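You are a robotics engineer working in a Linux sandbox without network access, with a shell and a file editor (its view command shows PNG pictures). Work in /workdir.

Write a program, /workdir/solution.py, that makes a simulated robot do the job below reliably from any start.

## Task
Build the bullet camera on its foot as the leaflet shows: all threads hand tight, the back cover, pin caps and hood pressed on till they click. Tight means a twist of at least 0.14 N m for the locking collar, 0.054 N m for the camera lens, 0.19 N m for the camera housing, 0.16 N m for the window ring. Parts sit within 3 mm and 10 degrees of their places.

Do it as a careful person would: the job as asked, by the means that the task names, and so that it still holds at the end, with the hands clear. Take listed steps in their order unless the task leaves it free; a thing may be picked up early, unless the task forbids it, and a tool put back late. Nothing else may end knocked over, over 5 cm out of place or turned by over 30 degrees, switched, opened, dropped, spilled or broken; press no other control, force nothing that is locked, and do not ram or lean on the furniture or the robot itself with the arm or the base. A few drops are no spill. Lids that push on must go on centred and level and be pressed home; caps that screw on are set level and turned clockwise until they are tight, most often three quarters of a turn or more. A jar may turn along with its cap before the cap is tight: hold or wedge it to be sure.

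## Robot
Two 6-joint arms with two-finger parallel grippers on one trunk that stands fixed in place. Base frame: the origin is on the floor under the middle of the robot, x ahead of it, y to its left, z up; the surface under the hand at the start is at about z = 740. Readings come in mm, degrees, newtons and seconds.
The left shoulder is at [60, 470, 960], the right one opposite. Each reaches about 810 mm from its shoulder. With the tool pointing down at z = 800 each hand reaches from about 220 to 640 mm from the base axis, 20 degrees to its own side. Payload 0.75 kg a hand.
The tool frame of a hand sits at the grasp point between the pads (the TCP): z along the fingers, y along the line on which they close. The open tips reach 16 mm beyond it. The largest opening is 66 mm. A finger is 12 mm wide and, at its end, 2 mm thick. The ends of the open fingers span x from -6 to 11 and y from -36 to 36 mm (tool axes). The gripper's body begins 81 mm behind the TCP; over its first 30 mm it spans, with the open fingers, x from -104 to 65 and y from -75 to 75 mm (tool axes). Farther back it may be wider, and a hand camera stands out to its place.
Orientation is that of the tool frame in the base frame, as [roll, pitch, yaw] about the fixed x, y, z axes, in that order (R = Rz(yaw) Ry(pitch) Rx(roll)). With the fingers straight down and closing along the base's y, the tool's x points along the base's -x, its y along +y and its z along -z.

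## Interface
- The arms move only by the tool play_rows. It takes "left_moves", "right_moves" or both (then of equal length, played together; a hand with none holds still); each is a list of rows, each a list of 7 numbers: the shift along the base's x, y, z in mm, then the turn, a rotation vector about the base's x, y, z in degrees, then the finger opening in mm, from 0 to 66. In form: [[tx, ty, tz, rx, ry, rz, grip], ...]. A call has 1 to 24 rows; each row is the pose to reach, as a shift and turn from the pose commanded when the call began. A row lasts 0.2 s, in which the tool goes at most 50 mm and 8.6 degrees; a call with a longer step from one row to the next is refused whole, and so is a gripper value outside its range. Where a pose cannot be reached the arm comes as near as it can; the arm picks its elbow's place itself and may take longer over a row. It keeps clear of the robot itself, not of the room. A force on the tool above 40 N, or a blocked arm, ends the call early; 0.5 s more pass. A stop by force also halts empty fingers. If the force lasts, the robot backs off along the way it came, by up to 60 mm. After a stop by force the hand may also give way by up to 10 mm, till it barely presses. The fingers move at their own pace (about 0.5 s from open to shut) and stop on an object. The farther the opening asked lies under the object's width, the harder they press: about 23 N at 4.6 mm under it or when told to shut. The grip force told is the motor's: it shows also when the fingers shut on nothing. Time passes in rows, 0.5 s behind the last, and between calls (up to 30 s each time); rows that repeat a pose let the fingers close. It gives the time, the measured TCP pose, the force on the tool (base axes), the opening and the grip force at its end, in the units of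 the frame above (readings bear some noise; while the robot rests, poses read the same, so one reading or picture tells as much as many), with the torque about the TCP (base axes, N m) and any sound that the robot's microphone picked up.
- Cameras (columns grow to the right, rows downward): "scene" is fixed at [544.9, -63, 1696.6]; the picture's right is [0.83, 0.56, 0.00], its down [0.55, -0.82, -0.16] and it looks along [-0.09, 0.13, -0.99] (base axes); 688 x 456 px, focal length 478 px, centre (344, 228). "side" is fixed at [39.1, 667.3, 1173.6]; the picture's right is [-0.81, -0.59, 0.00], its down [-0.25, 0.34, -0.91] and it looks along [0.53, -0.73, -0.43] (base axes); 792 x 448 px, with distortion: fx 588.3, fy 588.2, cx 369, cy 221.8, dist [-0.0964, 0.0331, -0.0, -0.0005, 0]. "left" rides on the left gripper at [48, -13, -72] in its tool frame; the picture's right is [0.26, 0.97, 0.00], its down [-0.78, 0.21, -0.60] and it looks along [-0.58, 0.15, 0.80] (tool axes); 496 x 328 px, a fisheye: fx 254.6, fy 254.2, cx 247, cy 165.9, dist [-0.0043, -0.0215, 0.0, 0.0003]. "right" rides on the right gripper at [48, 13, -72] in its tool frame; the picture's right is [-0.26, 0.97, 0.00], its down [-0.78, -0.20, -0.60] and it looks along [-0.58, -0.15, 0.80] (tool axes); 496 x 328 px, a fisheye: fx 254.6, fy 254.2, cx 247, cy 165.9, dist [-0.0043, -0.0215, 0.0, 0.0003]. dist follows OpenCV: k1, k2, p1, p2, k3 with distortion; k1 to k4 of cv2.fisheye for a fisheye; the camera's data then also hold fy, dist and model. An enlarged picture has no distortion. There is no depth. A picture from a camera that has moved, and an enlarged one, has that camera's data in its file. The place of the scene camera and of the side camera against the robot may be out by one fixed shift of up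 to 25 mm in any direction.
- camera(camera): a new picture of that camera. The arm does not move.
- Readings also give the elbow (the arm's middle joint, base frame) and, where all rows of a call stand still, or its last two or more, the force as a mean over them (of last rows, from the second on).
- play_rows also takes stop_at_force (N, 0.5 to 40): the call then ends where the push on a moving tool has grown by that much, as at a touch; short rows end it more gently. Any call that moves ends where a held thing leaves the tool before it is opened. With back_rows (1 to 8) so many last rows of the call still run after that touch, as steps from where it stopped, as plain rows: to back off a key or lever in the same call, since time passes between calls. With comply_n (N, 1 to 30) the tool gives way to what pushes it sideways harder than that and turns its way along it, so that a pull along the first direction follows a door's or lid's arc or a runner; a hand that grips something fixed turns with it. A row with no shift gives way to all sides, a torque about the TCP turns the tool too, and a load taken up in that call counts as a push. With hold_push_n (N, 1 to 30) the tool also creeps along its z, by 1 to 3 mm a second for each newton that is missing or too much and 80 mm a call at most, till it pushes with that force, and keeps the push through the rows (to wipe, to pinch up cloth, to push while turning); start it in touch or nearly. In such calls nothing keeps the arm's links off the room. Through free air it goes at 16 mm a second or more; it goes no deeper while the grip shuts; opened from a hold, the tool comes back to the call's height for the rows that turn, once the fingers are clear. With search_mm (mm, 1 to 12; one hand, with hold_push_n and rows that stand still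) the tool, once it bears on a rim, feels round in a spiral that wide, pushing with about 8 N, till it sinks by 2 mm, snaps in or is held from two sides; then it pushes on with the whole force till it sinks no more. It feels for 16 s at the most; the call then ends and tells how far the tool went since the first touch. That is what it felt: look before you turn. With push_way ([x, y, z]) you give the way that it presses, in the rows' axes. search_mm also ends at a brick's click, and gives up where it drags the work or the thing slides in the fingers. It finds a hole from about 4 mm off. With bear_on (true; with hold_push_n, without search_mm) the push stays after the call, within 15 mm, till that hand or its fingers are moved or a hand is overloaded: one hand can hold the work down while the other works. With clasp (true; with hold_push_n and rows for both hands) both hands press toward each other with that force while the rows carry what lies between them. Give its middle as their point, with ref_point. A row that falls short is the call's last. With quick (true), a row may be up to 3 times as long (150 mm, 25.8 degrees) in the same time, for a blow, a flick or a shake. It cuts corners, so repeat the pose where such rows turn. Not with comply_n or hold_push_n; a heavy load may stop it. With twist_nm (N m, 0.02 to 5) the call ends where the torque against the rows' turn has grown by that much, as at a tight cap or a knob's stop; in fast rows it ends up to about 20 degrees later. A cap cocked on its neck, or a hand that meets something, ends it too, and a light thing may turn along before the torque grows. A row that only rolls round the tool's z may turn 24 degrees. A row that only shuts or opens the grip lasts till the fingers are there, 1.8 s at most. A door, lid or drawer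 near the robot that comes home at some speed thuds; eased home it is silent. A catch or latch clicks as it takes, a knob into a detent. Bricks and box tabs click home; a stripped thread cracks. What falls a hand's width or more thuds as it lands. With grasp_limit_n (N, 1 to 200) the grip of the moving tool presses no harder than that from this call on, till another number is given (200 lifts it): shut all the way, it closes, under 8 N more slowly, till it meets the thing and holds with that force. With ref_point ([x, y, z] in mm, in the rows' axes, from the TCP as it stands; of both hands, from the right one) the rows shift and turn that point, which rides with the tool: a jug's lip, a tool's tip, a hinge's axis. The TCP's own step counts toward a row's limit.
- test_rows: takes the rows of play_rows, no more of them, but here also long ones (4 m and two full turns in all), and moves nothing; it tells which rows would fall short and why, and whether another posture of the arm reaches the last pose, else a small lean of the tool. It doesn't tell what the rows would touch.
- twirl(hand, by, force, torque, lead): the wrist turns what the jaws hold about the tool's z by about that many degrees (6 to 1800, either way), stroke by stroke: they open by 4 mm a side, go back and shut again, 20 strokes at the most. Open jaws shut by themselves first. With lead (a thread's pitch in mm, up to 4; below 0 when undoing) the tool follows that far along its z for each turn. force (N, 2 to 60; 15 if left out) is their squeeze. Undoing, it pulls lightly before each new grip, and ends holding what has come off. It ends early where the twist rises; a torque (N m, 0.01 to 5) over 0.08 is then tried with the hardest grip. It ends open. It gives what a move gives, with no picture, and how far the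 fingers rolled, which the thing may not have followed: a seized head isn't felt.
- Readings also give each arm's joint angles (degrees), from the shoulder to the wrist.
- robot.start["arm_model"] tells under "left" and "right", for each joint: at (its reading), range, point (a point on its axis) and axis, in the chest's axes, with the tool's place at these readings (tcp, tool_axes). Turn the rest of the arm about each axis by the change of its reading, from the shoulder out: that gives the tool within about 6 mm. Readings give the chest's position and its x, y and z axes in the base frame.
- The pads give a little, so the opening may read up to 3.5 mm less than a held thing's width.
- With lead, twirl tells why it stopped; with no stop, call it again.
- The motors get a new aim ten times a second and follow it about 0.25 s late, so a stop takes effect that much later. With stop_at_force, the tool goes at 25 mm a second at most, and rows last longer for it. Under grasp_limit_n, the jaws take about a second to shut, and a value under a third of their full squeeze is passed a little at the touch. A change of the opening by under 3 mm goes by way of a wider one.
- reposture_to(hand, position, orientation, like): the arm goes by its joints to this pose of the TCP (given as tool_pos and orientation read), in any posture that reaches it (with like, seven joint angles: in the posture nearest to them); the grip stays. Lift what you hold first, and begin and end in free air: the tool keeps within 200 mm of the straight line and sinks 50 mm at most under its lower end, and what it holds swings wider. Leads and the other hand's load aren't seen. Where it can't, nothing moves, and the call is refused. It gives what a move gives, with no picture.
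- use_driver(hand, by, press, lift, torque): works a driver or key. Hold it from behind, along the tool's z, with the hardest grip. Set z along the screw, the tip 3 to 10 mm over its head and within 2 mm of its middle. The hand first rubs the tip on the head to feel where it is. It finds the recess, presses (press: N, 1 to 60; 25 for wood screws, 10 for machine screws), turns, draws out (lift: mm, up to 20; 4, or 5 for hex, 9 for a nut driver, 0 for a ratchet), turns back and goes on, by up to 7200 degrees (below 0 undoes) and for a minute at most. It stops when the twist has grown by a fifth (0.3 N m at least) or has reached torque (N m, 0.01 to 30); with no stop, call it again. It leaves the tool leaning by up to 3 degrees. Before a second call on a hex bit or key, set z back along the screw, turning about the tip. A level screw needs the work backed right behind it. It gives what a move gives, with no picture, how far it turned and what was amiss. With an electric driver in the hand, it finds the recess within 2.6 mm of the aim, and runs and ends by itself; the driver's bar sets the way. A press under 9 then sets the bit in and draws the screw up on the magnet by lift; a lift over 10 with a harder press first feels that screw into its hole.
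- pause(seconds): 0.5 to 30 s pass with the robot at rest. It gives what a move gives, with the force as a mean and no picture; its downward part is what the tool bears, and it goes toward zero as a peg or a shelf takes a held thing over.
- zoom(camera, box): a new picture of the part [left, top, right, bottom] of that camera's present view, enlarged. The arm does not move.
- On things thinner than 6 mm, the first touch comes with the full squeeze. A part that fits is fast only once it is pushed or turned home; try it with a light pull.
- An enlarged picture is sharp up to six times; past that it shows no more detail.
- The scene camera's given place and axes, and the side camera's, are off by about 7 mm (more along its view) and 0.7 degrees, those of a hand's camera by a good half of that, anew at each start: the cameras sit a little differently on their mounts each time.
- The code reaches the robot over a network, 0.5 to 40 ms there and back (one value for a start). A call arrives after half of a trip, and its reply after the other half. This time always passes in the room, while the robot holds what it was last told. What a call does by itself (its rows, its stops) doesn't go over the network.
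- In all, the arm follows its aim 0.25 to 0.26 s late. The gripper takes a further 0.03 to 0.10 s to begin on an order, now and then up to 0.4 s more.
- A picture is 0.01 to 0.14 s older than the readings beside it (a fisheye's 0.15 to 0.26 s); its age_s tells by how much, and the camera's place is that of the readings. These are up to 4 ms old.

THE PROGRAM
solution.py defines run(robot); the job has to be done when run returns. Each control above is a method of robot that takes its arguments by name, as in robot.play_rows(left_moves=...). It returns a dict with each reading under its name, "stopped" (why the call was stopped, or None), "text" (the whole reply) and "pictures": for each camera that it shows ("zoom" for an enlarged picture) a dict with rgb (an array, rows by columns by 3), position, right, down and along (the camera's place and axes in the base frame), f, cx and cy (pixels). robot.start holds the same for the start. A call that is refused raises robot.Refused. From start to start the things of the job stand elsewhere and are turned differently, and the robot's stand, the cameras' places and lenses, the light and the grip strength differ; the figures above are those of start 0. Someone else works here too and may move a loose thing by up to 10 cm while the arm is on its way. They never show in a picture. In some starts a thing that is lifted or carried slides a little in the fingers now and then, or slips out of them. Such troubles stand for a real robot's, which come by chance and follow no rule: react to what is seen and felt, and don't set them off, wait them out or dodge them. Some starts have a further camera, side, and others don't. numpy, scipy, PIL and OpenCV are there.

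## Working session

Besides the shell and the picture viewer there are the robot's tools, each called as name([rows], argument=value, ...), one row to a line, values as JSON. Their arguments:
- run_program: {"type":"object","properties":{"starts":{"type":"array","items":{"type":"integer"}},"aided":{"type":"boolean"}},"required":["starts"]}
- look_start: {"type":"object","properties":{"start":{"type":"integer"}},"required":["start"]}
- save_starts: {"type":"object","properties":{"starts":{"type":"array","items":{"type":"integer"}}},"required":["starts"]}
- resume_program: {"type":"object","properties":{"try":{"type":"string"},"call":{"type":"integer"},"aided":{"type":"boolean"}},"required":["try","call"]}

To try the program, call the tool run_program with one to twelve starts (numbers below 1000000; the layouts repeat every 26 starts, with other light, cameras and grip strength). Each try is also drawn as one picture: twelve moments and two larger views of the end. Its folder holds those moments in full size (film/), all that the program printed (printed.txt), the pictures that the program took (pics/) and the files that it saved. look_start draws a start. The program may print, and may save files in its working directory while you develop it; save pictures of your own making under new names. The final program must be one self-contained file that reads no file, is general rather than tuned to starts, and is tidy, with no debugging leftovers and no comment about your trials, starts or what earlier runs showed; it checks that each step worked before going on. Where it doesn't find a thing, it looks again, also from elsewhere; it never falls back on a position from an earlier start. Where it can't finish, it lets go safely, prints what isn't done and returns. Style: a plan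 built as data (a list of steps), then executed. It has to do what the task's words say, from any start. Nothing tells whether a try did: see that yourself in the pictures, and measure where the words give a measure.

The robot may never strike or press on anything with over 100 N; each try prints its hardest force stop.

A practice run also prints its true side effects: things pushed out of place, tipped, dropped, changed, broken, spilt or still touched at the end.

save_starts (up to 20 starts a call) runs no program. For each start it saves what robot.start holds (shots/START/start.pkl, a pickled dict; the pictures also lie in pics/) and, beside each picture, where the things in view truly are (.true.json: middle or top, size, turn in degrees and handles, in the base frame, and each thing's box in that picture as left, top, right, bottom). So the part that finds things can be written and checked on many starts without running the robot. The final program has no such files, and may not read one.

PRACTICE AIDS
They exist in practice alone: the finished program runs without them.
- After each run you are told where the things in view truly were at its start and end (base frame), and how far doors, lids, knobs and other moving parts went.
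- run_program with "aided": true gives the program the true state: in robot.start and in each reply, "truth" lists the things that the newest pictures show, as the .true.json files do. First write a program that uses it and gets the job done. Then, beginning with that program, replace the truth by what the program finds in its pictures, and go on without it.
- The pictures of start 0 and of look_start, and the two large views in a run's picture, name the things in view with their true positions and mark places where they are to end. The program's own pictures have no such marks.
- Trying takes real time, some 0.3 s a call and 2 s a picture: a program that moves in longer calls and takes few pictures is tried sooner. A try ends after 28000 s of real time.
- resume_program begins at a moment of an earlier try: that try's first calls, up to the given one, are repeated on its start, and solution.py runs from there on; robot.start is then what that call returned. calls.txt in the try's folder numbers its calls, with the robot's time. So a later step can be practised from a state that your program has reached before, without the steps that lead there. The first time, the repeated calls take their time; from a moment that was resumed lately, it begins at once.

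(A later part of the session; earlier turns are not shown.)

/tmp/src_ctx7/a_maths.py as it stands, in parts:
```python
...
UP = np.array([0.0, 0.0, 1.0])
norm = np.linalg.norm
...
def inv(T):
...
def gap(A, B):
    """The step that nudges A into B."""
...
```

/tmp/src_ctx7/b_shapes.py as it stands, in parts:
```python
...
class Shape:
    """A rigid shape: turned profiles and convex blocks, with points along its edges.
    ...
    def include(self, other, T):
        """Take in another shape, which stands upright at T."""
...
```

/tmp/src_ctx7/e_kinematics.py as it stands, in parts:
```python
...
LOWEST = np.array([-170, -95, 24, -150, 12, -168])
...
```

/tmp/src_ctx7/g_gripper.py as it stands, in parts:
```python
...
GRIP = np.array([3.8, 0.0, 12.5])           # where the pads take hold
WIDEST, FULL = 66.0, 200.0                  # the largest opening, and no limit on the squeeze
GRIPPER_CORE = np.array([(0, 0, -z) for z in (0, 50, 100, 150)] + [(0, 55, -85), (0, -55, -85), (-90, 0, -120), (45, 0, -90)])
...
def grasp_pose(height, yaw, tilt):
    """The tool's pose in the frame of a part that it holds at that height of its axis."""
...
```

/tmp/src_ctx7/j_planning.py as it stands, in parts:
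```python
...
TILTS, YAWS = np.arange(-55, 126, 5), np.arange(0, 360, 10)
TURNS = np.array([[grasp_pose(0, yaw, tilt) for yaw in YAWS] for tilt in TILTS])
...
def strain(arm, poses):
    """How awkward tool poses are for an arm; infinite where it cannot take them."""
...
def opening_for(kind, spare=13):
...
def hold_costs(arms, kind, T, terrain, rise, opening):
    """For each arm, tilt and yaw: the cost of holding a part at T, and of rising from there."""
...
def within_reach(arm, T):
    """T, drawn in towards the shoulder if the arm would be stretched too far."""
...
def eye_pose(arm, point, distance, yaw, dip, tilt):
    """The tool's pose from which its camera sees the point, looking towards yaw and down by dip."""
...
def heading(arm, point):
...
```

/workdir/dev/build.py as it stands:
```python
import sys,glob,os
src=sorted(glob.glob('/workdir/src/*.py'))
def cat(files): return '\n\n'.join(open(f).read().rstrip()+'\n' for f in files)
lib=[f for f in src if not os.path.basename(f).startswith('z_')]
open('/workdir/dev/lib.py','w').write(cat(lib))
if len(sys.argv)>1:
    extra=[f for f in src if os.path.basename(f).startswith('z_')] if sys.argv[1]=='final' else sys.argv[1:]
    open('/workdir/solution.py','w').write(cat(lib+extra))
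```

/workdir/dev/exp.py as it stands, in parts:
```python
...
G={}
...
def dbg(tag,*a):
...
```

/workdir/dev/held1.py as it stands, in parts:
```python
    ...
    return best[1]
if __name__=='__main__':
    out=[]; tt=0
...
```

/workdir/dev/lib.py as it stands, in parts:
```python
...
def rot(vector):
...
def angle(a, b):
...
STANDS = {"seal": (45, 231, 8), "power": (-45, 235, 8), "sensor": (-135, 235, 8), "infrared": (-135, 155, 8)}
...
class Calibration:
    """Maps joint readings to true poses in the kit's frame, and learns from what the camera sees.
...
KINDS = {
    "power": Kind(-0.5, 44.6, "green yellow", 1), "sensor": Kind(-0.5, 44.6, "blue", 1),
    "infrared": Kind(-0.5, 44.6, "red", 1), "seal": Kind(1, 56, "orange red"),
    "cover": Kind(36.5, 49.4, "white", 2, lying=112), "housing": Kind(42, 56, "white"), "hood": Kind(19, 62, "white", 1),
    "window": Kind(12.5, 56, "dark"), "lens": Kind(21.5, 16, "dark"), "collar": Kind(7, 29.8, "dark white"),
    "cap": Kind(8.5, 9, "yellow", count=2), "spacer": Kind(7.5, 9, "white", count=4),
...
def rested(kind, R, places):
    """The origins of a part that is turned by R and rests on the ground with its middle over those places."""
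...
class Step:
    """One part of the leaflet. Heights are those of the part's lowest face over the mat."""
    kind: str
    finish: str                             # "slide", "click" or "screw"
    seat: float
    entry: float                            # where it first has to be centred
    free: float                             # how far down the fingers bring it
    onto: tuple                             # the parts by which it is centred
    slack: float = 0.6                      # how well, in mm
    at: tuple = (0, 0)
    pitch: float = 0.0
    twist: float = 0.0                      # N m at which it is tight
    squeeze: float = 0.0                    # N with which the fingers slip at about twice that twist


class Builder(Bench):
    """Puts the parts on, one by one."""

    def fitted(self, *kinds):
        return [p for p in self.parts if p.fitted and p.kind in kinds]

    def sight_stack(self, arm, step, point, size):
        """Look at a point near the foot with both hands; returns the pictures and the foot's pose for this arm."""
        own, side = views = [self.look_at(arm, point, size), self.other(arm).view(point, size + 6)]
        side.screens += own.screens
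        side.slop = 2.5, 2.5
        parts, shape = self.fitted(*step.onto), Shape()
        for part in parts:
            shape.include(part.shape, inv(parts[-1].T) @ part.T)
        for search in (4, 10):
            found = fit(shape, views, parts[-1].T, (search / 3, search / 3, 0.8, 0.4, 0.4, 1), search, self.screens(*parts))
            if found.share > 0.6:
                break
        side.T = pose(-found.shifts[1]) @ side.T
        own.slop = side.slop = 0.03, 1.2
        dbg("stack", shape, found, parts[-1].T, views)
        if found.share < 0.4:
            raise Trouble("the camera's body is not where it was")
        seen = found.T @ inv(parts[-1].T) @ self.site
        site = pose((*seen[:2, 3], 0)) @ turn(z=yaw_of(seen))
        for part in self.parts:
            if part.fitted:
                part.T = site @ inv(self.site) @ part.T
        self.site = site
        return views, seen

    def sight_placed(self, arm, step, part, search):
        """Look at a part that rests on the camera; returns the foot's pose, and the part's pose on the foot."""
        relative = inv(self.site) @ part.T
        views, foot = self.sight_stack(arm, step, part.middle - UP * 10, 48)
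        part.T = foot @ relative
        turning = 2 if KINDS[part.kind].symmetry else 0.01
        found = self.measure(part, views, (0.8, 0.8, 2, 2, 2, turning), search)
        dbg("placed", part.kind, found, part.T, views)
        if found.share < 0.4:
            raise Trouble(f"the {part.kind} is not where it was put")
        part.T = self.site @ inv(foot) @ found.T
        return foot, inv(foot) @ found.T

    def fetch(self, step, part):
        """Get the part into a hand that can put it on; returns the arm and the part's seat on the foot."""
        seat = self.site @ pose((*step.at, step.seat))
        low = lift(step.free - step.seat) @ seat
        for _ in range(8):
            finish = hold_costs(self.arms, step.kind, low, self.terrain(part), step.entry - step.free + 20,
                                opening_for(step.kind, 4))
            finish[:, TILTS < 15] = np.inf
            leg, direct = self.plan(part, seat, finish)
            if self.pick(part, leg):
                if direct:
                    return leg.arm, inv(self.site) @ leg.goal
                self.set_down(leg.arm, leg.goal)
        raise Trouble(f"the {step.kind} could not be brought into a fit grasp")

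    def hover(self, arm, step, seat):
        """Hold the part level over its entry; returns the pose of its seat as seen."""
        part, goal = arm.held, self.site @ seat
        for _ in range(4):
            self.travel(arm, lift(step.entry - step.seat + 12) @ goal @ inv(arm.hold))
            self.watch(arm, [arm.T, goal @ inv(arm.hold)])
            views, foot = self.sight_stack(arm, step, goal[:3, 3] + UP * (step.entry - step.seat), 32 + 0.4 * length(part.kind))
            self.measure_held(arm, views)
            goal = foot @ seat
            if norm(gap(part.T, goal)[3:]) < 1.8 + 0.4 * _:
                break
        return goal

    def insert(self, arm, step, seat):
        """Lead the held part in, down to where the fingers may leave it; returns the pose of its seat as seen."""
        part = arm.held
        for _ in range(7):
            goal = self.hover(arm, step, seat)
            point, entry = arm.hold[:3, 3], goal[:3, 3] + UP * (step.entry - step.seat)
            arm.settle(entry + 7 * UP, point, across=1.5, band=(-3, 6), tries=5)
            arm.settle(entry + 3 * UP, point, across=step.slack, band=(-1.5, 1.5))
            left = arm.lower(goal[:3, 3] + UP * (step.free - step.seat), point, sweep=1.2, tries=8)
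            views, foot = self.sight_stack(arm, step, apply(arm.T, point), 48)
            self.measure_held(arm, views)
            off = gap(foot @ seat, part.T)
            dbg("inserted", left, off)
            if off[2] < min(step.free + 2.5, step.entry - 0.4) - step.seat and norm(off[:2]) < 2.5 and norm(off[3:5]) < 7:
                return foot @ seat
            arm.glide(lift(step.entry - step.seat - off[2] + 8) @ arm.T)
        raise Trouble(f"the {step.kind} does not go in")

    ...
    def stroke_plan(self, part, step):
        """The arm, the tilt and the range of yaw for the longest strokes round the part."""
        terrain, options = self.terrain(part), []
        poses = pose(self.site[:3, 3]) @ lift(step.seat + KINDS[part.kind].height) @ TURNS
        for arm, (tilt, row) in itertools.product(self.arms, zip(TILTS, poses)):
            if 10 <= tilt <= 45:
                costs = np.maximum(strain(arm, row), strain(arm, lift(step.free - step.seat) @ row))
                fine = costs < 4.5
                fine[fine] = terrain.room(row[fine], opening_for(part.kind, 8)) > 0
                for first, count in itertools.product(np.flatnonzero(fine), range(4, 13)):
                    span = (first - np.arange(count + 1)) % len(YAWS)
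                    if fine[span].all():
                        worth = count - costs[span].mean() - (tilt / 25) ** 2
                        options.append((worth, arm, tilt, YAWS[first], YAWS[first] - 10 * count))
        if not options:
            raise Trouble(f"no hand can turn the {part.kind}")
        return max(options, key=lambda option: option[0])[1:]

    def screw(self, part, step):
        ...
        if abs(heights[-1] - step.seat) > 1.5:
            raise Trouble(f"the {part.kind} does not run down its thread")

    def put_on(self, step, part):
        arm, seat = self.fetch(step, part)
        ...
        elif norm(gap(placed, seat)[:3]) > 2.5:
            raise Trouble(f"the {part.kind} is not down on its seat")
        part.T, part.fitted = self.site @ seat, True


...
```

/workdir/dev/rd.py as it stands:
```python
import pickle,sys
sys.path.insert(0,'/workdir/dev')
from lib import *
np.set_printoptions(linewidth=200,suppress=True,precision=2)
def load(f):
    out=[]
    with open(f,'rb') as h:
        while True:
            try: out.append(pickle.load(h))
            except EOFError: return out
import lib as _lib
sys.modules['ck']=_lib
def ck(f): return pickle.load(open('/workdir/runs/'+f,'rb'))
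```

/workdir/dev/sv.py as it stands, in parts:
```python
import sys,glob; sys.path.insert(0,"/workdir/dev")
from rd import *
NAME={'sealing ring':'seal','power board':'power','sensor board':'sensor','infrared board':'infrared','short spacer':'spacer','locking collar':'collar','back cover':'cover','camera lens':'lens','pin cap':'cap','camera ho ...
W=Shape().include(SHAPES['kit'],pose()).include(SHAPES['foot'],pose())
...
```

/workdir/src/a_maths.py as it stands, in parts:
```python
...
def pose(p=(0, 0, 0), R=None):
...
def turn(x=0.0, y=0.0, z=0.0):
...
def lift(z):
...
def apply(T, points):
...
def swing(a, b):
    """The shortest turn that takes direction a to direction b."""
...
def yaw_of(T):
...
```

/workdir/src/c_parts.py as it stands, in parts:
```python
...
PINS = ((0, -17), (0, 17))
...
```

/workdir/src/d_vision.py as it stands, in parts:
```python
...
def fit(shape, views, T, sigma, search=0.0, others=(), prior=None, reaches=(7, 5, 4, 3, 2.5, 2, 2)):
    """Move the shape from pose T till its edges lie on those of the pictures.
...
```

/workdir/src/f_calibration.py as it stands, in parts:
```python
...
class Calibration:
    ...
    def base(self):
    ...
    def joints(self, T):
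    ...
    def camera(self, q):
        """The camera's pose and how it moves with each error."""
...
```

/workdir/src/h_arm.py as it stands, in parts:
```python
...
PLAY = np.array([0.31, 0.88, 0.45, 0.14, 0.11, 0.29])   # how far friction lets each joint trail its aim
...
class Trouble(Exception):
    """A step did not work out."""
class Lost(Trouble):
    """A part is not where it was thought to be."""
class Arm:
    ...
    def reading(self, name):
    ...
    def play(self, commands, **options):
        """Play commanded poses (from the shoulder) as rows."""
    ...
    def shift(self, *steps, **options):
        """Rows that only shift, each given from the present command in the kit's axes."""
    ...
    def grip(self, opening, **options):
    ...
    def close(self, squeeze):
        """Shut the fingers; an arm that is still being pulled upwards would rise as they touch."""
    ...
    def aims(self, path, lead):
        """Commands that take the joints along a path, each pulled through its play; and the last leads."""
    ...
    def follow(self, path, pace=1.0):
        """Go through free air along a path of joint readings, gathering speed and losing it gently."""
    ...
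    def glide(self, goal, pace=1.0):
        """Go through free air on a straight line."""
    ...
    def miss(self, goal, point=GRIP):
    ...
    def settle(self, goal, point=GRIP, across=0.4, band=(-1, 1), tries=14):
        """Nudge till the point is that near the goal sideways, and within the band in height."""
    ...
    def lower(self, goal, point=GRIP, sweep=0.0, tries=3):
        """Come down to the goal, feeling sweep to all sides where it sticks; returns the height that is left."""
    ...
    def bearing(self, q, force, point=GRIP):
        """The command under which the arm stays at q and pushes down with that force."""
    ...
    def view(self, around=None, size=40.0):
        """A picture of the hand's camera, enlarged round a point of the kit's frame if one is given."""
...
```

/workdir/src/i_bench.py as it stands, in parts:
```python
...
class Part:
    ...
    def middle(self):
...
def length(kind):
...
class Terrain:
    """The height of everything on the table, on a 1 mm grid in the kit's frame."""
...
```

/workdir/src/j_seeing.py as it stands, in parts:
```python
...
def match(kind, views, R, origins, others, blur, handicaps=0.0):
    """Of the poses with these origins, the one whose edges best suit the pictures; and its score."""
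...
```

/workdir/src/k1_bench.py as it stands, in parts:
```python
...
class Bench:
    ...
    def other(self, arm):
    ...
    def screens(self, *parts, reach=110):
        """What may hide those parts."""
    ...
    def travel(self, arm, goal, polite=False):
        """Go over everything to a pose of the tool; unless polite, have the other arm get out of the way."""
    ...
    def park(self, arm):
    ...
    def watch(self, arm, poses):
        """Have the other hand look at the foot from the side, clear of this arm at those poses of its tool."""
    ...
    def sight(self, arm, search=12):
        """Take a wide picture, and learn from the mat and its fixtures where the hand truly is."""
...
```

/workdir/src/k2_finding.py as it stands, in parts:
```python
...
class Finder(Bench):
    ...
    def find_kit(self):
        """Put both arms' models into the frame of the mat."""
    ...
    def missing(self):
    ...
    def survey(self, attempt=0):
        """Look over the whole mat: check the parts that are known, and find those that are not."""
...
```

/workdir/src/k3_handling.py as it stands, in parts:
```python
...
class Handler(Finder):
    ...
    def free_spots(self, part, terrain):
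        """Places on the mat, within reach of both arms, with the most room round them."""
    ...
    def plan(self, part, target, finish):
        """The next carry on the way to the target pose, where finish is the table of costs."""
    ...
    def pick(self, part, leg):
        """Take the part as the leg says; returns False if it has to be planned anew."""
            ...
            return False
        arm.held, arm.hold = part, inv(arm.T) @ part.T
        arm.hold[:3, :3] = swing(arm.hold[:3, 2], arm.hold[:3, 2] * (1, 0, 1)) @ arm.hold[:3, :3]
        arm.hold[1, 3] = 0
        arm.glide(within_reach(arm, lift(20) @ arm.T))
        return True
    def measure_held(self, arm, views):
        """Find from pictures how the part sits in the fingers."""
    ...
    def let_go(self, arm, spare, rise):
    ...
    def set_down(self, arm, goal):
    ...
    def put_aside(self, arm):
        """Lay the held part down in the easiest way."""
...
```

```bash
cd /workdir; python - <<'E'
def sub(f,a,b,n=1):
    s=open(f).read(); assert a in s,(f,a); open(f,'w').write(s.replace(a,b) if n==0 else s.replace(a,b,n))
sub('src/k3_handling.py','''        arm.held, arm.hold = part, inv(arm.T) @ part.T
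        arm.hold[:3, :3] = swing(arm.hold[:3, 2], arm.hold[:3, 2] * (1, 0, 1)) @ arm.hold[:3, :3]
        arm.hold[1, 3] = 0
''','''        G = inv(arm.T) @ part.T @ lift(kind.height)
        arm.held = part
        arm.hold = pose(G[:3, 3] * (1, 0, 1), swing(G[:3, 2], G[:3, 2] * (1, 0, 1)) @ G[:3, :3]) @ lift(-kind.height)
''')
sub('src/g_gripper.py','WIDEST, FULL','TIP = np.array([8.7, 0.0, 15.0])            # the lowest edge of the fingers when they lean\nWIDEST, FULL')
E
cat > src/l_fitting.py <<'E'
# ---------------------------------------------------------------- putting parts on

@dataclass(frozen=True)
class Step:
    """One part of the leaflet. Heights are those of the part's lowest face over the mat."""
    kind: str
    finish: str                             # "slide", "click" or "screw"
    seat: float
    entry: float                            # where it first has to be centred
    free: float                             # how far down the fingers bring it
    onto: tuple                             # the parts by which it is centred
    slack: float = 0.6                      # how well, in mm
    at: tuple = (0, 0)
    pitch: float = 0.0
    squeeze: float = 0.0                    # N with which the fingers slip at about twice the twist that is asked
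    button: tuple = ()                      # where on the part a fingertip presses it home


class Builder(Handler):
    """Puts the parts on, one by one."""

    placed = None                           # the part that lies on the camera and is not yet fast

    def sight_stack(self, arm, step, point, size):
        """Look at a point near the foot with both hands; returns the pictures and the foot's pose for this arm."""
        arm.shift(np.zeros(3))
        own, side = views = [arm.view(point, size), self.other(arm).view(point - 12 * UP, size + 12)]
        side.screens += own.screens
        side.slop = 2.5, 2.5
        parts, shape = [p for p in self.parts if p.fitted and p.kind in step.onto], Shape()
        for part in parts:
            shape.include(part.shape, inv(parts[-1].T) @ part.T)
        for search in (4, 10):
            found = fit(shape, views, parts[-1].T, (search / 3, search / 3, 0.8, 0.4, 0.4, 1), search, self.screens(*parts))
            if found.share > 0.6:
                break
        side.T = pose(-found.shifts[1]) @ side.T
        own.slop = side.slop = 0.03, 1.2
        dbg("stack", shape, found, parts[-1].T, views)
        if found.share < 0.4:
            raise Trouble("the camera's body is not where it was")
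        seen = found.T @ inv(parts[-1].T) @ self.site
        site = pose((*seen[:2, 3], 0)) @ turn(z=yaw_of(seen))
        for part in self.parts:
            if part.fitted or part is self.placed:
                part.T = site @ inv(self.site) @ part.T
        self.site = site
        return views, seen

    def sight_placed(self, arm, step):
        """Look at the part that lies on the camera; returns the foot's pose, and the part's pose on the foot."""
        part = self.placed
        views, foot = self.sight_stack(arm, step, part.middle - UP * 4, 40 + 0.2 * length(part.kind))
        T, others = foot @ inv(self.site) @ part.T, self.screens(part)
        sigma = 0.8, 0.8, 2, 2, 2, 2 if KINDS[part.kind].symmetry else 0.01
        found = fit(part.shape, views, T, sigma, 2, others)
        if found.share < 0.6:
            heights = np.arange(step.seat - 2, step.entry + 2, 0.5)[:, None]
            _, T = match(part.kind, views, T[:3, :3], apply(foot, (*step.at, 0) + UP * heights), others, 4)
            found = max(found, fit(part.shape, views, T, sigma, 2, others), key=lambda f: f.share)
        dbg("placed", part.kind, found, part.T, views)
        if found.share < 0.4:
            raise Lost(f"the {part.kind} is not where it was put")
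        part.T = self.site @ inv(foot) @ found.T
        return foot, inv(foot) @ found.T

    def fetch(self, step):
        """Get a part into a hand that can put it on; returns the arm and the part's seat on the foot."""
        seat = self.site @ pose((*step.at, step.seat))
        parts = [p for p in self.parts if p.kind == step.kind and not p.fitted]
        if not parts:
            raise Lost(f"no {step.kind} is in sight")
        for _ in range(9):
            finish = hold_costs(self.arms, step.kind, lift(step.free - step.seat) @ seat, self.terrain(*parts),
                                step.entry - step.free + 20, opening_for(step.kind, 4))
            finish += np.select([TILTS >= 15, TILTS <= -20], [0, 4], np.inf)[:, None]
            leg, part = min(((self.plan(part, seat, finish), part) for part in parts), key=lambda option: option[0].cost)
            if not np.isfinite(leg.cost):
                break
            if self.pick(part, leg):
                if leg.last:
                    return leg.arm, inv(self.site) @ leg.goal
                self.set_down(leg.arm, leg.goal)
        raise Trouble(f"the {step.kind} could not be brought into a fit grasp")

    def hover(self, arm, step, seat):
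        """Hold the part level over its entry; returns the pose of its seat as seen."""
        part, goal = arm.held, self.site @ seat
        for i in range(4):
            tools = [lift(z - step.seat) @ goal @ inv(arm.hold) for z in (step.entry + 12, step.free)]
            if arm.model.joints(tools[1])[2] < LOWEST[2] or not np.isfinite(strain(arm, tools[0]) + strain(arm, tools[1]) * 0):
                raise Trouble(f"the {part.kind} has turned too far in the fingers")
            self.travel(arm, tools[0])
            self.watch(arm, tools)
            if i == 0:
                self.sight(arm)
            views, foot = self.sight_stack(arm, step, goal[:3, 3] + UP * (step.entry - step.seat), 32 + 0.4 * length(part.kind))
            self.measure_held(arm, views)
            goal = foot @ seat
            if norm(gap(part.T, goal)[3:]) < 1.8 + 0.4 * i:
                break
        return goal

    def insert(self, arm, step, seat):
        """Lead the held part in, down to where the fingers may leave it; returns the pose of its seat as seen."""
        part = arm.held
        for _ in range(6):
            goal = self.hover(arm, step, seat)
            point, entry = arm.hold[:3, 3], goal[:3, 3] + UP * (step.entry - step.seat)
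            arm.settle(entry + 7 * UP, point, across=1.5, band=(-3, 6), tries=5)
            arm.settle(entry + 3 * UP, point, across=step.slack, band=(-1.5, 1.5))
            left = arm.lower(goal[:3, 3] + UP * (step.free - step.seat), point, sweep=1.2, tries=8)
            views, foot = self.sight_stack(arm, step, apply(arm.T, point), 48)
            self.measure_held(arm, views)
            off = gap(foot @ seat, part.T)
            dbg("inserted", left, off)
            if off[2] < min(step.free + 2.5, step.entry - 0.4) - step.seat and norm(off[:2]) < 2.5 and norm(off[3:5]) < 7:
                return foot @ seat
            arm.glide(lift(step.entry - step.seat - off[2] + 8) @ arm.T)
        raise Trouble(f"the {step.kind} does not go in")

    @property
    def caught(self):
        return self.sounds[-1:] == ["snap"]

    def click(self, arm, goal, point, most):
        """Press straight down with a point of the tool, harder and harder, till a catch is heard."""
        for force in range(3, most + 1, 3):
            if not self.caught:
                q = arm.model.joints(pose(arm.miss(goal, point) * (1, 1, 0)) @ arm.T)
                arm.play([arm.bearing(q, force, point)] * 3)
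                dbg("press", force, -arm.miss(goal, point), arm.reading("force"), self.sounds)
        arm.play([arm.bearing(arm.q, 1.5, point)] * 2)

    def press(self, step):
        """Press the placed part home with the shut fingertips."""
        part, terrain = self.placed, self.terrain()
        rows = (TILTS >= 15) & (TILTS <= 45)
        poses = (pose(apply(part.T, step.button)) @ TURNS[rows] @ pose(GRIP - TIP)).reshape(-1, 4, 4)
        costs = [np.maximum(strain(arm, poses), strain(arm, lift(20) @ poses)) + 12 * (1 + poses[:, 2, 2])
                 + 20 * (terrain.room(lift(1.5) @ poses, 0) == 0) for arm in self.arms]
        hand, best = np.unravel_index(np.argmin(costs), np.shape(costs))
        arm = self.arms[hand]
        arm.grip(0, grasp_limit_n=FULL)
        self.travel(arm, lift(12) @ poses[best])
        self.watch(arm, [arm.T, poses[best]])
        foot, placed = self.sight_placed(arm, step)
        point = apply(foot @ placed, step.button)
        arm.settle(point + 3 * UP, TIP, across=0.7, band=(-1.5, 1.5))
        arm.lower(point - UP, TIP, tries=1)
        self.click(arm, point, TIP, 21)
        arm.glide(lift(15) @ arm.T)
        arm.grip(opening_for(part.kind))
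        return arm

    def stroke_plan(self, part, step):
        """The arm, the tilt and the yaws for the longest strokes round the part."""
        terrain, options = self.terrain(part), []
        poses = pose(self.site[:3, 3]) @ lift(step.seat + KINDS[part.kind].height) @ TURNS
        for arm, (tilt, row) in itertools.product(self.arms, zip(TILTS, poses)):
            if 10 <= tilt <= 45:
                costs = np.maximum(strain(arm, row), strain(arm, lift(step.free - step.seat) @ row))
                fine = costs < 4.5
                room = terrain.room(row[fine], opening_for(part.kind, 9))
                costs[fine] += 3 * (room < 3)
                fine[fine] = room > 0
                for first, count in itertools.product(np.flatnonzero(fine), range(4, 13)):
                    span = (first - np.arange(count + 1)) % len(YAWS)
                    if fine[span].all():
                        worth = count - costs[span].mean() - (tilt / 25) ** 2
                        options.append((worth, arm, tilt, np.linspace(YAWS[first], YAWS[first] - 10 * count, 10 * count // 7 + 2)))
        if not options:
            raise Trouble(f"no hand can turn the {part.kind}")
        return max(options, key=lambda option: option[0])[1:]

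    def stroke(self, arm, step, point, tilt, yaws, trims):
        """Grip the placed part at that point, turn it, and swing back; trims learn how far each swing falls short."""
        width = KINDS[step.kind].width

        def arc(trim, way):
            shifts = np.linspace(0, 1, len(yaws))[:, None] * trim
            return list(arm.model.joints(np.array([pose(point + s) @ grasp_pose(0, yaw, tilt) for yaw, s in zip(yaws[::way], shifts)]))[1:])

        if not arm.settle(point, across=1.3, band=(-1.2, 1.2)):
            raise Trouble(f"the fingers do not get to the {step.kind}")
        arm.close(step.squeeze)
        gripped = abs(arm.width - width) < 3.5 and abs(arm.miss(point)[2]) < 4
        if gripped:
            arm.play(arm.aims(arc(trims[0] - UP, 1), np.clip(arm.lead, -PLAY, PLAY))[0])
            trims[0] = np.clip(trims[0] + 0.5 * arm.miss(point) * (1, 1, 0), -4, 4)
        dbg("stroke", gripped, arm.width, -arm.miss(point), arm.reading("moment"))
        arm.grip(opening_for(step.kind, 9))
        if gripped:
            arm.follow(arc(trims[1], -1), pace=1.2)
            trims[1] += 0.5 * np.clip(arm.miss(point), -3, 3)
        return gripped

    def screw(self, step):
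        """Turn the placed part in strokes till it sinks no more and the fingers slip on it."""
        part, height = self.placed, KINDS[step.kind].height
        arm, tilt, yaws = self.stroke_plan(part, step)
        dbg("strokes", arm.hand, tilt, yaws[0], yaws[-1])
        advance = 0.85 * step.pitch * (yaws[0] - yaws[-1]) / 360
        tools = [pose(part.T[:3, 3]) @ grasp_pose(height, yaw, tilt) for yaw in yaws]
        arm.opening = opening_for(part.kind, 9)
        self.travel(arm, lift(3) @ tools[0])
        self.watch(arm, tools)
        before, made, idle, trims = np.inf, 0, 0, np.zeros((2, 3))
        for _ in range(20):
            foot, placed = self.sight_placed(arm, step)
            left = placed[2, 3] - step.seat
            part.T = self.site @ lift(placed[2, 3])
            idle = idle + made * advance if before - left < 0.4 * made * advance else 0
            dbg("thread", left, idle)
            if idle > 0.7 and left < 0.5 or idle > 1.5 and left < 1.2 or idle > 3:
                break
            points = [apply(foot @ placed, UP * (height - np.clip(i * advance, 0, max(left, 0)))) for i in range(int(0.8 / advance) + 1)]
            before, made = left, sum(self.stroke(arm, step, point, tilt, yaws, trims) for point in points)
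        arm.glide(within_reach(arm, lift(length(part.kind) - height + 15) @ arm.T))
        if left > 1.2 or idle < 0.7:
            raise Trouble(f"the {part.kind} does not run down its thread")

    def bring(self, step):
        """Fetch a part, lead it in and let go of it."""
        arm, seat = self.fetch(step)
        part = arm.held
        self.sounds.clear()
        goal = self.insert(arm, step, seat)
        if step.finish == "click" and KINDS[step.kind].width > 20:
            self.click(arm, goal[:3, 3], arm.hold[:3, 3], 15)
        self.let_go(arm, 8, 14)
        self.placed = part
        part.T = self.site @ seat @ lift(0 if step.finish == "slide" or self.caught else step.free - step.seat)
        return arm

    def put_on(self, step):
        """Do one step of the leaflet, or what is left of it."""
        arm = self.bring(step) if self.placed is None else self.face_stack(step)
        part = self.placed
        _, placed = self.sight_placed(arm, step)
        if step.finish == "click" and not self.caught:
            _, placed = self.sight_placed(self.press(step), step)
        off = gap(pose((*step.at, step.seat)), placed)
        if step.finish == "screw":
            self.screw(step)
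        elif norm(off[:3]) > 2.5 or step.finish == "click" and not self.caught and off[2] > 0.5:
            self.placed = None if step.finish == "slide" else part
            raise Trouble(f"the {part.kind} is not down on its seat")
        part.T = self.site @ pose((*step.at, step.seat)) @ turn(z=yaw_of(placed))
        part.fitted, self.placed = True, None

    def face_stack(self, step):
        """Bring both hands to where they see the step's place; returns the nearer one."""
        point = self.site[:3, 3] + UP * step.seat
        arm = min(self.arms, key=lambda arm: norm(arm.model.base[:3, 3] - point))
        arm.opening = WIDEST
        eye = within_reach(arm, eye_pose(arm, point + 20 * UP, 190, heading(arm, point), 29, 25))
        self.travel(arm, eye)
        self.watch(arm, [eye])
        self.sight(arm)
        return arm

    def recover(self, step, attempt):
        """After a mishap: empty the hands, and find out anew where everything is."""
        for arm in sorted(self.arms, key=lambda arm: arm.T[2, 3]):
            if arm.held:
                self.put_aside(arm)
            else:
                arm.grip(max(opening_for(step.kind, 8), int(arm.width)))
            self.park(arm)
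        if self.placed is None or attempt > 1:
            lying_on_camera = [p for p in self.parts if not p.fitted and p.T[2, 3] > 20]
            self.placed = None
            self.survey(attempt)
            if step.kind in self.missing() or lying_on_camera:
                self.seek_on_stack(step)

    def seek_on_stack(self, step):
        """See whether the step's part lies on the camera."""
        self.parts = [p for p in self.parts if p.fitted or p.T[2, 3] < 20]
        self.placed = Part(step.kind, self.site @ pose((*step.at, step.free)))
        self.parts.append(self.placed)
        try:
            self.sight_placed(self.face_stack(step), step)
        except Lost:
            self.parts.remove(self.placed)
            self.placed = None
E
cat > src/m_plan.py <<'E'
# ---------------------------------------------------------------- the job

BODY = ("foot", "collar", "cover")
PLAN = [
    Step("collar", "screw", seat=30, entry=42, free=36, onto=("foot",), slack=0.4, pitch=1.5, squeeze=19),
    Step("cover", "click", seat=26, entry=42, free=28, onto=("foot", "collar"), slack=0.3, button=(0, 0, 41)),
    Step("seal", "slide", seat=56, entry=67, free=60.5, onto=BODY),
    Step("power", "slide", seat=67, entry=102, free=75, onto=BODY),
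    Step("spacer", "slide", seat=68.6, entry=102, free=86, onto=BODY, at=PINS[0]),
    Step("spacer", "slide", seat=68.6, entry=102, free=86, onto=BODY, at=PINS[1]),
    Step("sensor", "slide", seat=79.6, entry=102, free=83, onto=BODY),
    Step("spacer", "slide", seat=81.2, entry=102, free=90, onto=BODY, at=PINS[0]),
    Step("spacer", "slide", seat=81.2, entry=102, free=90, onto=BODY, at=PINS[1]),
    Step("lens", "screw", seat=83.8, entry=89.6, free=86.5, onto=("sensor",), slack=0.3, pitch=1, squeeze=14),
    Step("infrared", "slide", seat=92.4, entry=109.8, free=95, onto=BODY, slack=0.5),
    Step("cap", "click", seat=94.5, entry=102, free=96.5, onto=BODY, at=PINS[0], slack=0.5, button=(0, 0, 12)),
    Step("cap", "click", seat=94.5, entry=102, free=96.5, onto=BODY, at=PINS[1], slack=0.5, button=(0, 0, 12)),
    Step("housing", "screw", seat=60.4, entry=106.5, free=64.3, onto=BODY, slack=0.8, pitch=1.5, squeeze=14),
    Step("window", "screw", seat=108.7, entry=114.4, free=112.3, onto=("housing",), slack=0.4, pitch=1.5, squeeze=12),
    Step("hood", "click", seat=98.5, entry=124.7, free=101.5, onto=("housing", "window"), slack=0.4, button=(-28.4, 0, 28.5)),
]
ATTEMPTS = 6


def carry_out(builder, step):
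    """Do a step, and after a mishap sort things out and try again."""
    for attempt in range(ATTEMPTS):
        try:
            if attempt:
                builder.recover(step, attempt)
            return builder.put_on(step)
        except (Trouble, builder.robot.Refused) as trouble:
            print(f"{step.kind}: {trouble}")
            dbg("TROUBLE", trouble)
    raise Trouble(f"the {step.kind} could not be put on")


def leave(builder):
    """Lay down what the hands hold, and take them away from the work."""
    for arm in builder.arms:
        with contextlib.suppress(Trouble, builder.robot.Refused):
            if arm.held:
                builder.put_aside(arm)
            builder.park(arm)
E
cat > src/z_run.py <<'E'
def run(robot):
    builder, to_do = Builder(robot), list(PLAN)
    try:
        builder.find_kit()
        builder.survey()
        while to_do:
            carry_out(builder, to_do[0])
            to_do.pop(0)
        print("The camera is built.")
    except (Trouble, robot.Refused) as trouble:
        print(f"Stopped: {trouble}. Not put on: {', '.join(step.kind for step in to_do)}.")
    leave(builder)
E
python dev/build.py; python -c "import sys; sys.path.insert(0,'dev'); import lib"
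```

```text
(no output)
```

```bash
cd /workdir; cat dev/tab.py | head -20; cat > dev/plan1.py <<'E'
import sys,glob,json,time,types; sys.path.insert(0,"/workdir/dev")
from sv import *
import lib
lib.dbg=lambda *a: None
def truth(s):
    out=[]
    for f in glob.glob(f'/workdir/shots/{s}/**/*.true.json',recursive=True):
        d=json.load(open(f)); d=d if isinstance(d,list) else d.get('things',d)
        for t in d:
            if not any(u['name']==t['name'] and norm(np.subtract(u['centre'],t['centre']))<3 for u in out): out.append(t)
    return out
def bench(s):
    st=pickle.load(open(f'/workdir/shots/{s}/start.pkl','rb')); b=Builder(types.SimpleNamespace(start=st)); tr=truth(s)
    for n,at in (('sensor board',(395,255,763)),('power board',(485,255,763))):
        c=[t for t in tr if t['name']==n]
        if c: K=np.array(c[0]['centre'])-at+[530,20,750.]; break
    for a in b.arms: a.model=Calibration(a.side,pose(-K)@a.shoulder,a.mount0); a.q=a.park
    b.parts+=[Part(k,pose(at)) for k,at in STANDS.items()]
    rng=np.random.default_rng(s)
    for t in tr:
        k=NAME.get(t['name'])
        if k and k not in STANDS:
            c=np.array(t['centre'])-K; R=rot(UP*(t['yaw']+90))
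            if t['tilt']>4:
                if t['tilt']>80 or k=='cover': ax=rot(UP*rng.uniform(0,360))[:,0]
                else:
                    d=[c[0]+210,110-c[0],c[1]+300,300-c[1]]; o=np.array([(-1,0,0),(1,0,0),(0,-1,0),(0,1,0)])[np.argmin(d)]; ax=np.cross(UP,o)
                R=rot(ax*t['tilt'])@R
            b.parts.append(Part(k,pose(rested(k,R,c[None]*(1,1,0))[0],R)))
    return b,K
if __name__=='__main__':
  for s in [int(a) for a in sys.argv[1:]] or range(26):
    b,K=bench(s); out=[]; t0=time.time()
    for step in PLAN:
        seat=pose((*step.at,step.seat)); parts=[p for p in b.parts if p.kind==step.kind and not p.fitted]
        if not parts: out.append(step.kind+' unseen'); continue
        txt=''
        for _ in range(5):
            finish=hold_costs(b.arms,step.kind,lift(step.free-step.seat)@seat,b.terrain(*parts),step.entry-step.free+20,opening_for(step.kind,4))
            finish+=np.select([TILTS>=15,TILTS<=-20],[0,4],np.inf)[:,None]
            leg,part=min(((b.plan(p,seat,finish),p) for p in parts),key=lambda o:o[0].cost)
            G=inv(part.T)@leg.tool; rel=angle(G[:3,2],-UP)*np.sign(-G[2,0])
            txt+=f"{leg.arm.hand[0]}{leg.cost:.0f}(t{angle(part.T[:3,2],UP):.0f}g{rel:.0f})"; c=leg.cost
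            if not np.isfinite(c): break
            part.T=leg.goal
            if leg.last: break
        part.T=seat@turn(z=0); part.fitted=True
        if _ or c>9 or rel<0: out.append(step.kind+':'+txt)
        if step.finish=='screw':
            a,t,y=b.stroke_plan(part,step)
            if y[0]-y[-1]<75: out.append(f'[{step.kind} {y[0]-y[-1]:.0f}]')
    print(s,(K-(530,20,750))[:2],'%.0fs'%(time.time()-t0),' '.join(out),flush=True)
E
(python dev/plan1.py 0 1 2 3 4 5 6 7 8 9 10 11 12 > /tmp/p1.txt 2>&1 & python dev/plan1.py 13 14 15 16 17 18 19 20 21 22 23 24 25 > /tmp/p2.txt 2>&1; wait); cat /tmp/p1.txt /tmp/p2.txt
```

```text
import json,glob,pickle
for s in range(26):
    st=pickle.load(open(f'shots/{s}/start.pkl','rb'))
    T={}
    al=[]
    for f in glob.glob(f'shots/{s}/pics/*.true.json'):
        for t in json.load(open(f))['things']:
            T[(t['name'],tuple(t['centre']))]=t
    print('== start',s,list(st['pictures']),st['left_tool_pos'],st['right_tool_pos'],st['chest position'], st['pictures']['scene']['position'], st['pictures']['scene']['rgb'].shape,st['pictures']['scene']['f'],st['pictures']['left']['rgb'].shape,st['pictures']['left']['f'])
    print('   '+'; '.join(f"{k[0]} {[int(x) for x in t['centre']]} y{t['yaw']:.0f}"+(f" TILT{t['tilt']}" if t['tilt'] else '') for k,t in sorted(T.items())))
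0 [0. 0.] 22s [collar 70] spacer:linf(t0g-55) [lens 70] cap:r22(t0g45)l4(t0g35) hood:r9(t0g-15)l4(t0g30)
1 [  0. 100.] 18s cap:linf(t88g-55) housing:linf(t0g-55) hood:r11(t0g35)l2(t0g15)
2 [0. 0.] 10s [lens 70]
3 [0. 0.] 13s spacer:linf(t0g-55) spacer unseen [lens 70] cap:linf(t88g-55) cap unseen
4 [ 0. 50.] 19s spacer:linf(t0g-55) lens:linf(t90g-55) cap:r10(t0g40) cap:linf(t90g-55)
5 [0. 0.] 13s [lens 70] cap:r11(t0g25)l4(t0g35) hood:r9(t0g-5)l3(t0g25)
6 [ 50. -50.] 14s [collar 60] sensor:l10(t0g50) spacer:linf(t90g-55) [lens 50] cap:l11(t0g40) hood:r10(t0g-15)r5(t0g35)
7 [0. 0.] 10s [lens 70]
8 [  0. -50.] 19s spacer:linf(t0g-55) cap:l14(t0g35)
9 [0. 0.] 10s [lens 70]
10 [0. 0.] 13s [lens 70] cap:linf(t88g-55)
11 [   0. -100.] 11s seal:l13(t0g45) sensor:r11(t0g45)
12 [  0. 100.] 13s spacer:r9(t0g-25)l2(t0g15) cap:l11(t0g40) cap:linf(t0g-55) housing:r6(t0g-5)l1(t0g25)
13 [  0. 100.] 23s collar:r7(t0g15)l1(t0g15) spacer:r12(t0g30)l3(t0g20) cap:r13(t0g15)l6(t0g15) cap:r9(t0g15)l2(t0g15) housing:r6(t0g15)l0(t0g15)
14 [0. 0.] 9s [lens 70]
15 [0. 0.] 19s spacer:l10(t0g20) spacer:l16(t90g90)r6(t90g45) spacer unseen [lens 70] cap:r10(t0g10)l4(t0g35) hood:r9(t0g-5)l3(t0g25)
16 [0. 0.] 12s [lens 70] window:linf(t0g-55)
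17 [   0. -100.] 16s seal:l13(t0g45) sensor:r11(t0g45) lens:linf(t0g-55) cap:linf(t0g-55)
18 [   0. -100.] 7s seal:l13(t0g45) spacer unseen spacer unseen sensor:r11(t0g45) spacer unseen spacer unseen cap:r9(t0g30)
19 [   0. -100.] 10s seal:l13(t0g45) sensor:r11(t0g45) spacer unseen
20 [   0. -100.] 18s seal:l13(t0g45) sensor:r11(t0g45) spacer:linf(t0g-55) hood:r9(t0g25)r3(t0g20)
21 [0. 0.] 9s [lens 70]
22 [  0. -50.] 11s cap:r10(t0g40)
23 [ 0. 50.] 16s spacer:linf(t0g-55) cap unseen hood:r11(t10g40)l3(t0g20)
24 [0. 0.] 15s collar:l14(t32g-55) spacer:linf(t0g-55) [lens 70] hood:r9(t0g-15)l4(t0g30)
25 [0. 0.] 13s [lens 70] cap:r12(t0g30)l4(t0g35) housing:linf(t0g-55) hood:r9(t0g-15)l4(t0g25)
```

```bash
cd /workdir; cat > /tmp/d.py <<'E'
import sys; sys.path.insert(0,"/workdir/dev")
from plan1 import *
for s,k in ((0,'spacer'),(1,'cap'),(1,'housing'),(3,'spacer'),(3,'cap'),(4,'spacer'),(4,'lens'),(4,'cap'),(6,'spacer'),(8,'spacer'),(12,'cap'),(16,'window'),(17,'lens'),(17,'cap'),(20,'spacer'),(23,'spacer'),(24,'spacer'),(25,'housing')):
    b,K=bench(s)
    for p in [p for p in b.parts if p.kind==k]:
        ter=b.terrain(p); c=hold_costs(b.arms,k,p.T,ter,length(k)-KINDS[k].height+25,opening_for(k))
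        empty=Terrain([]); c0=hold_costs(b.arms,k,p.T,empty,length(k)-KINDS[k].height+25,opening_for(k))
        if c.min()>7 or p.T[2,2]<.5:
            near=sorted((round(cdist(p.points[::5],o.points[::5]).min()),o.kind) for o in b.parts if o is not p)[:2]
            print(s,k,p.middle.round(),'tilt %.0f'%angle(p.T[:3,2],UP),'min %.1f empty %.1f'%(c.min(),c0.min()),near,'tilts',TILTS[np.isfinite(c).any((0,2))][[0,-1]] if np.isfinite(c.min()) else '', len(b.free_spots(p,ter)))
E
python /tmp/d.py
```

```text
0 spacer [ 57. -19.   6.] tilt 0 min inf empty 6.0 [(16, 'cap'), (24, 'foot')] tilts  2
1 cap [ 120. -264.   -5.] tilt 88 min inf empty inf [(49, 'hood'), (206, 'housing')] tilts  2
3 cap [   8. -310.   -5.] tilt 88 min inf empty inf [(126, 'lens'), (146, 'window')] tilts  2
4 lens [ 149. -257.   -2.] tilt 90 min inf empty inf [(48, 'cap'), (106, 'hood')] tilts  2
4 cap [-218.  190.   -6.] tilt 90 min inf empty inf [(38, 'cover'), (64, 'infrared')] tilts  2
6 spacer [ -50. -307.   -5.] tilt 90 min inf empty inf [(60, 'hood'), (61, 'housing')] tilts  2
8 spacer [46. 10.  6.] tilt 0 min inf empty inf [(13, 'foot'), (74, 'spacer')] tilts  2
12 cap [  97. -306.   -4.] tilt 0 min inf empty inf [(139, 'spacer'), (140, 'housing')] tilts  2
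24 spacer [107. -46.   6.] tilt 0 min inf empty inf [(55, 'cover'), (76, 'foot')] tilts  2
```

```bash
cd /workdir; cat > /tmp/d.py <<'E'
import sys; sys.path.insert(0,"/workdir/dev")
from plan1 import *
st=pickle.load(open('/workdir/shots/0/start.pkl','rb')); m=st['arm_model']['right']
print(m.keys() if isinstance(m,dict) else m)
for j in m['joints']: print(j)
for s in range(26):
    b,K=bench(s); tr=truth(s)
    print(s,[(NAME[t['name']],(np.array(t['centre'])-K).astype(int).tolist(),t['tilt'],t['yaw']) for t in tr if t['name'] in NAME and t['tilt']>44], [(p.kind,p.middle.round().astype(int).tolist()) for p in b.parts if p.T[0,3]>35 and abs(p.T[1,3])<70],b.missing())
E
python /tmp/d.py
```

```text
dict_keys(['at', 'range', 'point', 'axis', 'slides', 'tcp', 'tool_axes'])Traceback (most recent call last):
  File "/tmp/d.py", line 5, in <module>
    for j in m['joints']: print(j)
             ~^^^^^^^^^^
KeyError: 'joints'
```

```bash
cd /workdir; sed -i "s/^for j in m\['joints'\]: print(j)/print(m['range'])/" /tmp/d.py; python /tmp/d.py
```

```text
dict_keys(['at', 'range', 'point', 'axis', 'slides', 'tcp', 'tool_axes'])
[[-175.0, 175.0], [-104.0, 70.0], [0.0, 0.0], [2.0, 178.0], [-175.0, 175.0], [-105.0, 126.0], [-175.0, 175.0]]
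0 [] [('spacer', [42, 68, 6]), ('spacer', [57, -19, 6]), ('cap', [53, -44, 6])] []
1 [('cap', [120, -264, -6], 88, -95.0)] [('housing', [104, -25, 27])] []
2 [] [] []
3 [('cap', [8, -310, -6], 88, 179.0)] [('spacer', [52, -62, 6])] ['cap', 'spacer']
4 [('cover', [-239, 117, 19], 45, 56.0), ('lens', [149, -257, -2], 90, -17.0), ('cap', [-218, 190, -6], 90, -81.0)] [('spacer', [52, -26, 5])] []
5 [] [('cover', [82, 41, 38])] []
6 [('spacer', [-50, -307, -6], 90, 148.0)] [] []
7 [] [] []
8 [] [('spacer', [46, 10, 6])] []
9 [] [] []
10 [('cap', [-221, -175, -6], 88, 113.0)] [('cover', [90, 39, 38])] []
11 [] [('spacer', [104, -31, 5])] []
12 [] [] []
13 [] [] []
14 [] [('spacer', [79, 53, 6])] []
15 [('spacer', [-223, 218, -6], 90, -88.0)] [] ['spacer']
16 [] [('window', [89, -38, 8])] []
17 [] [('lens', [79, 24, 13]), ('cap', [75, -35, 6])] []
18 [] [] ['spacer', 'spacer', 'spacer', 'spacer']
19 [] [('spacer', [84, -43, 6])] ['spacer']
20 [] [('spacer', [84, 19, 6])] []
21 [] [('cover', [92, 52, 38])] []
22 [] [] []
23 [] [('spacer', [60, -6, 6])] ['cap']
24 [] [('spacer', [107, -46, 6]), ('cover', [89, 37, 38])] []
25 [] [('housing', [83, 4, 27])] []
```

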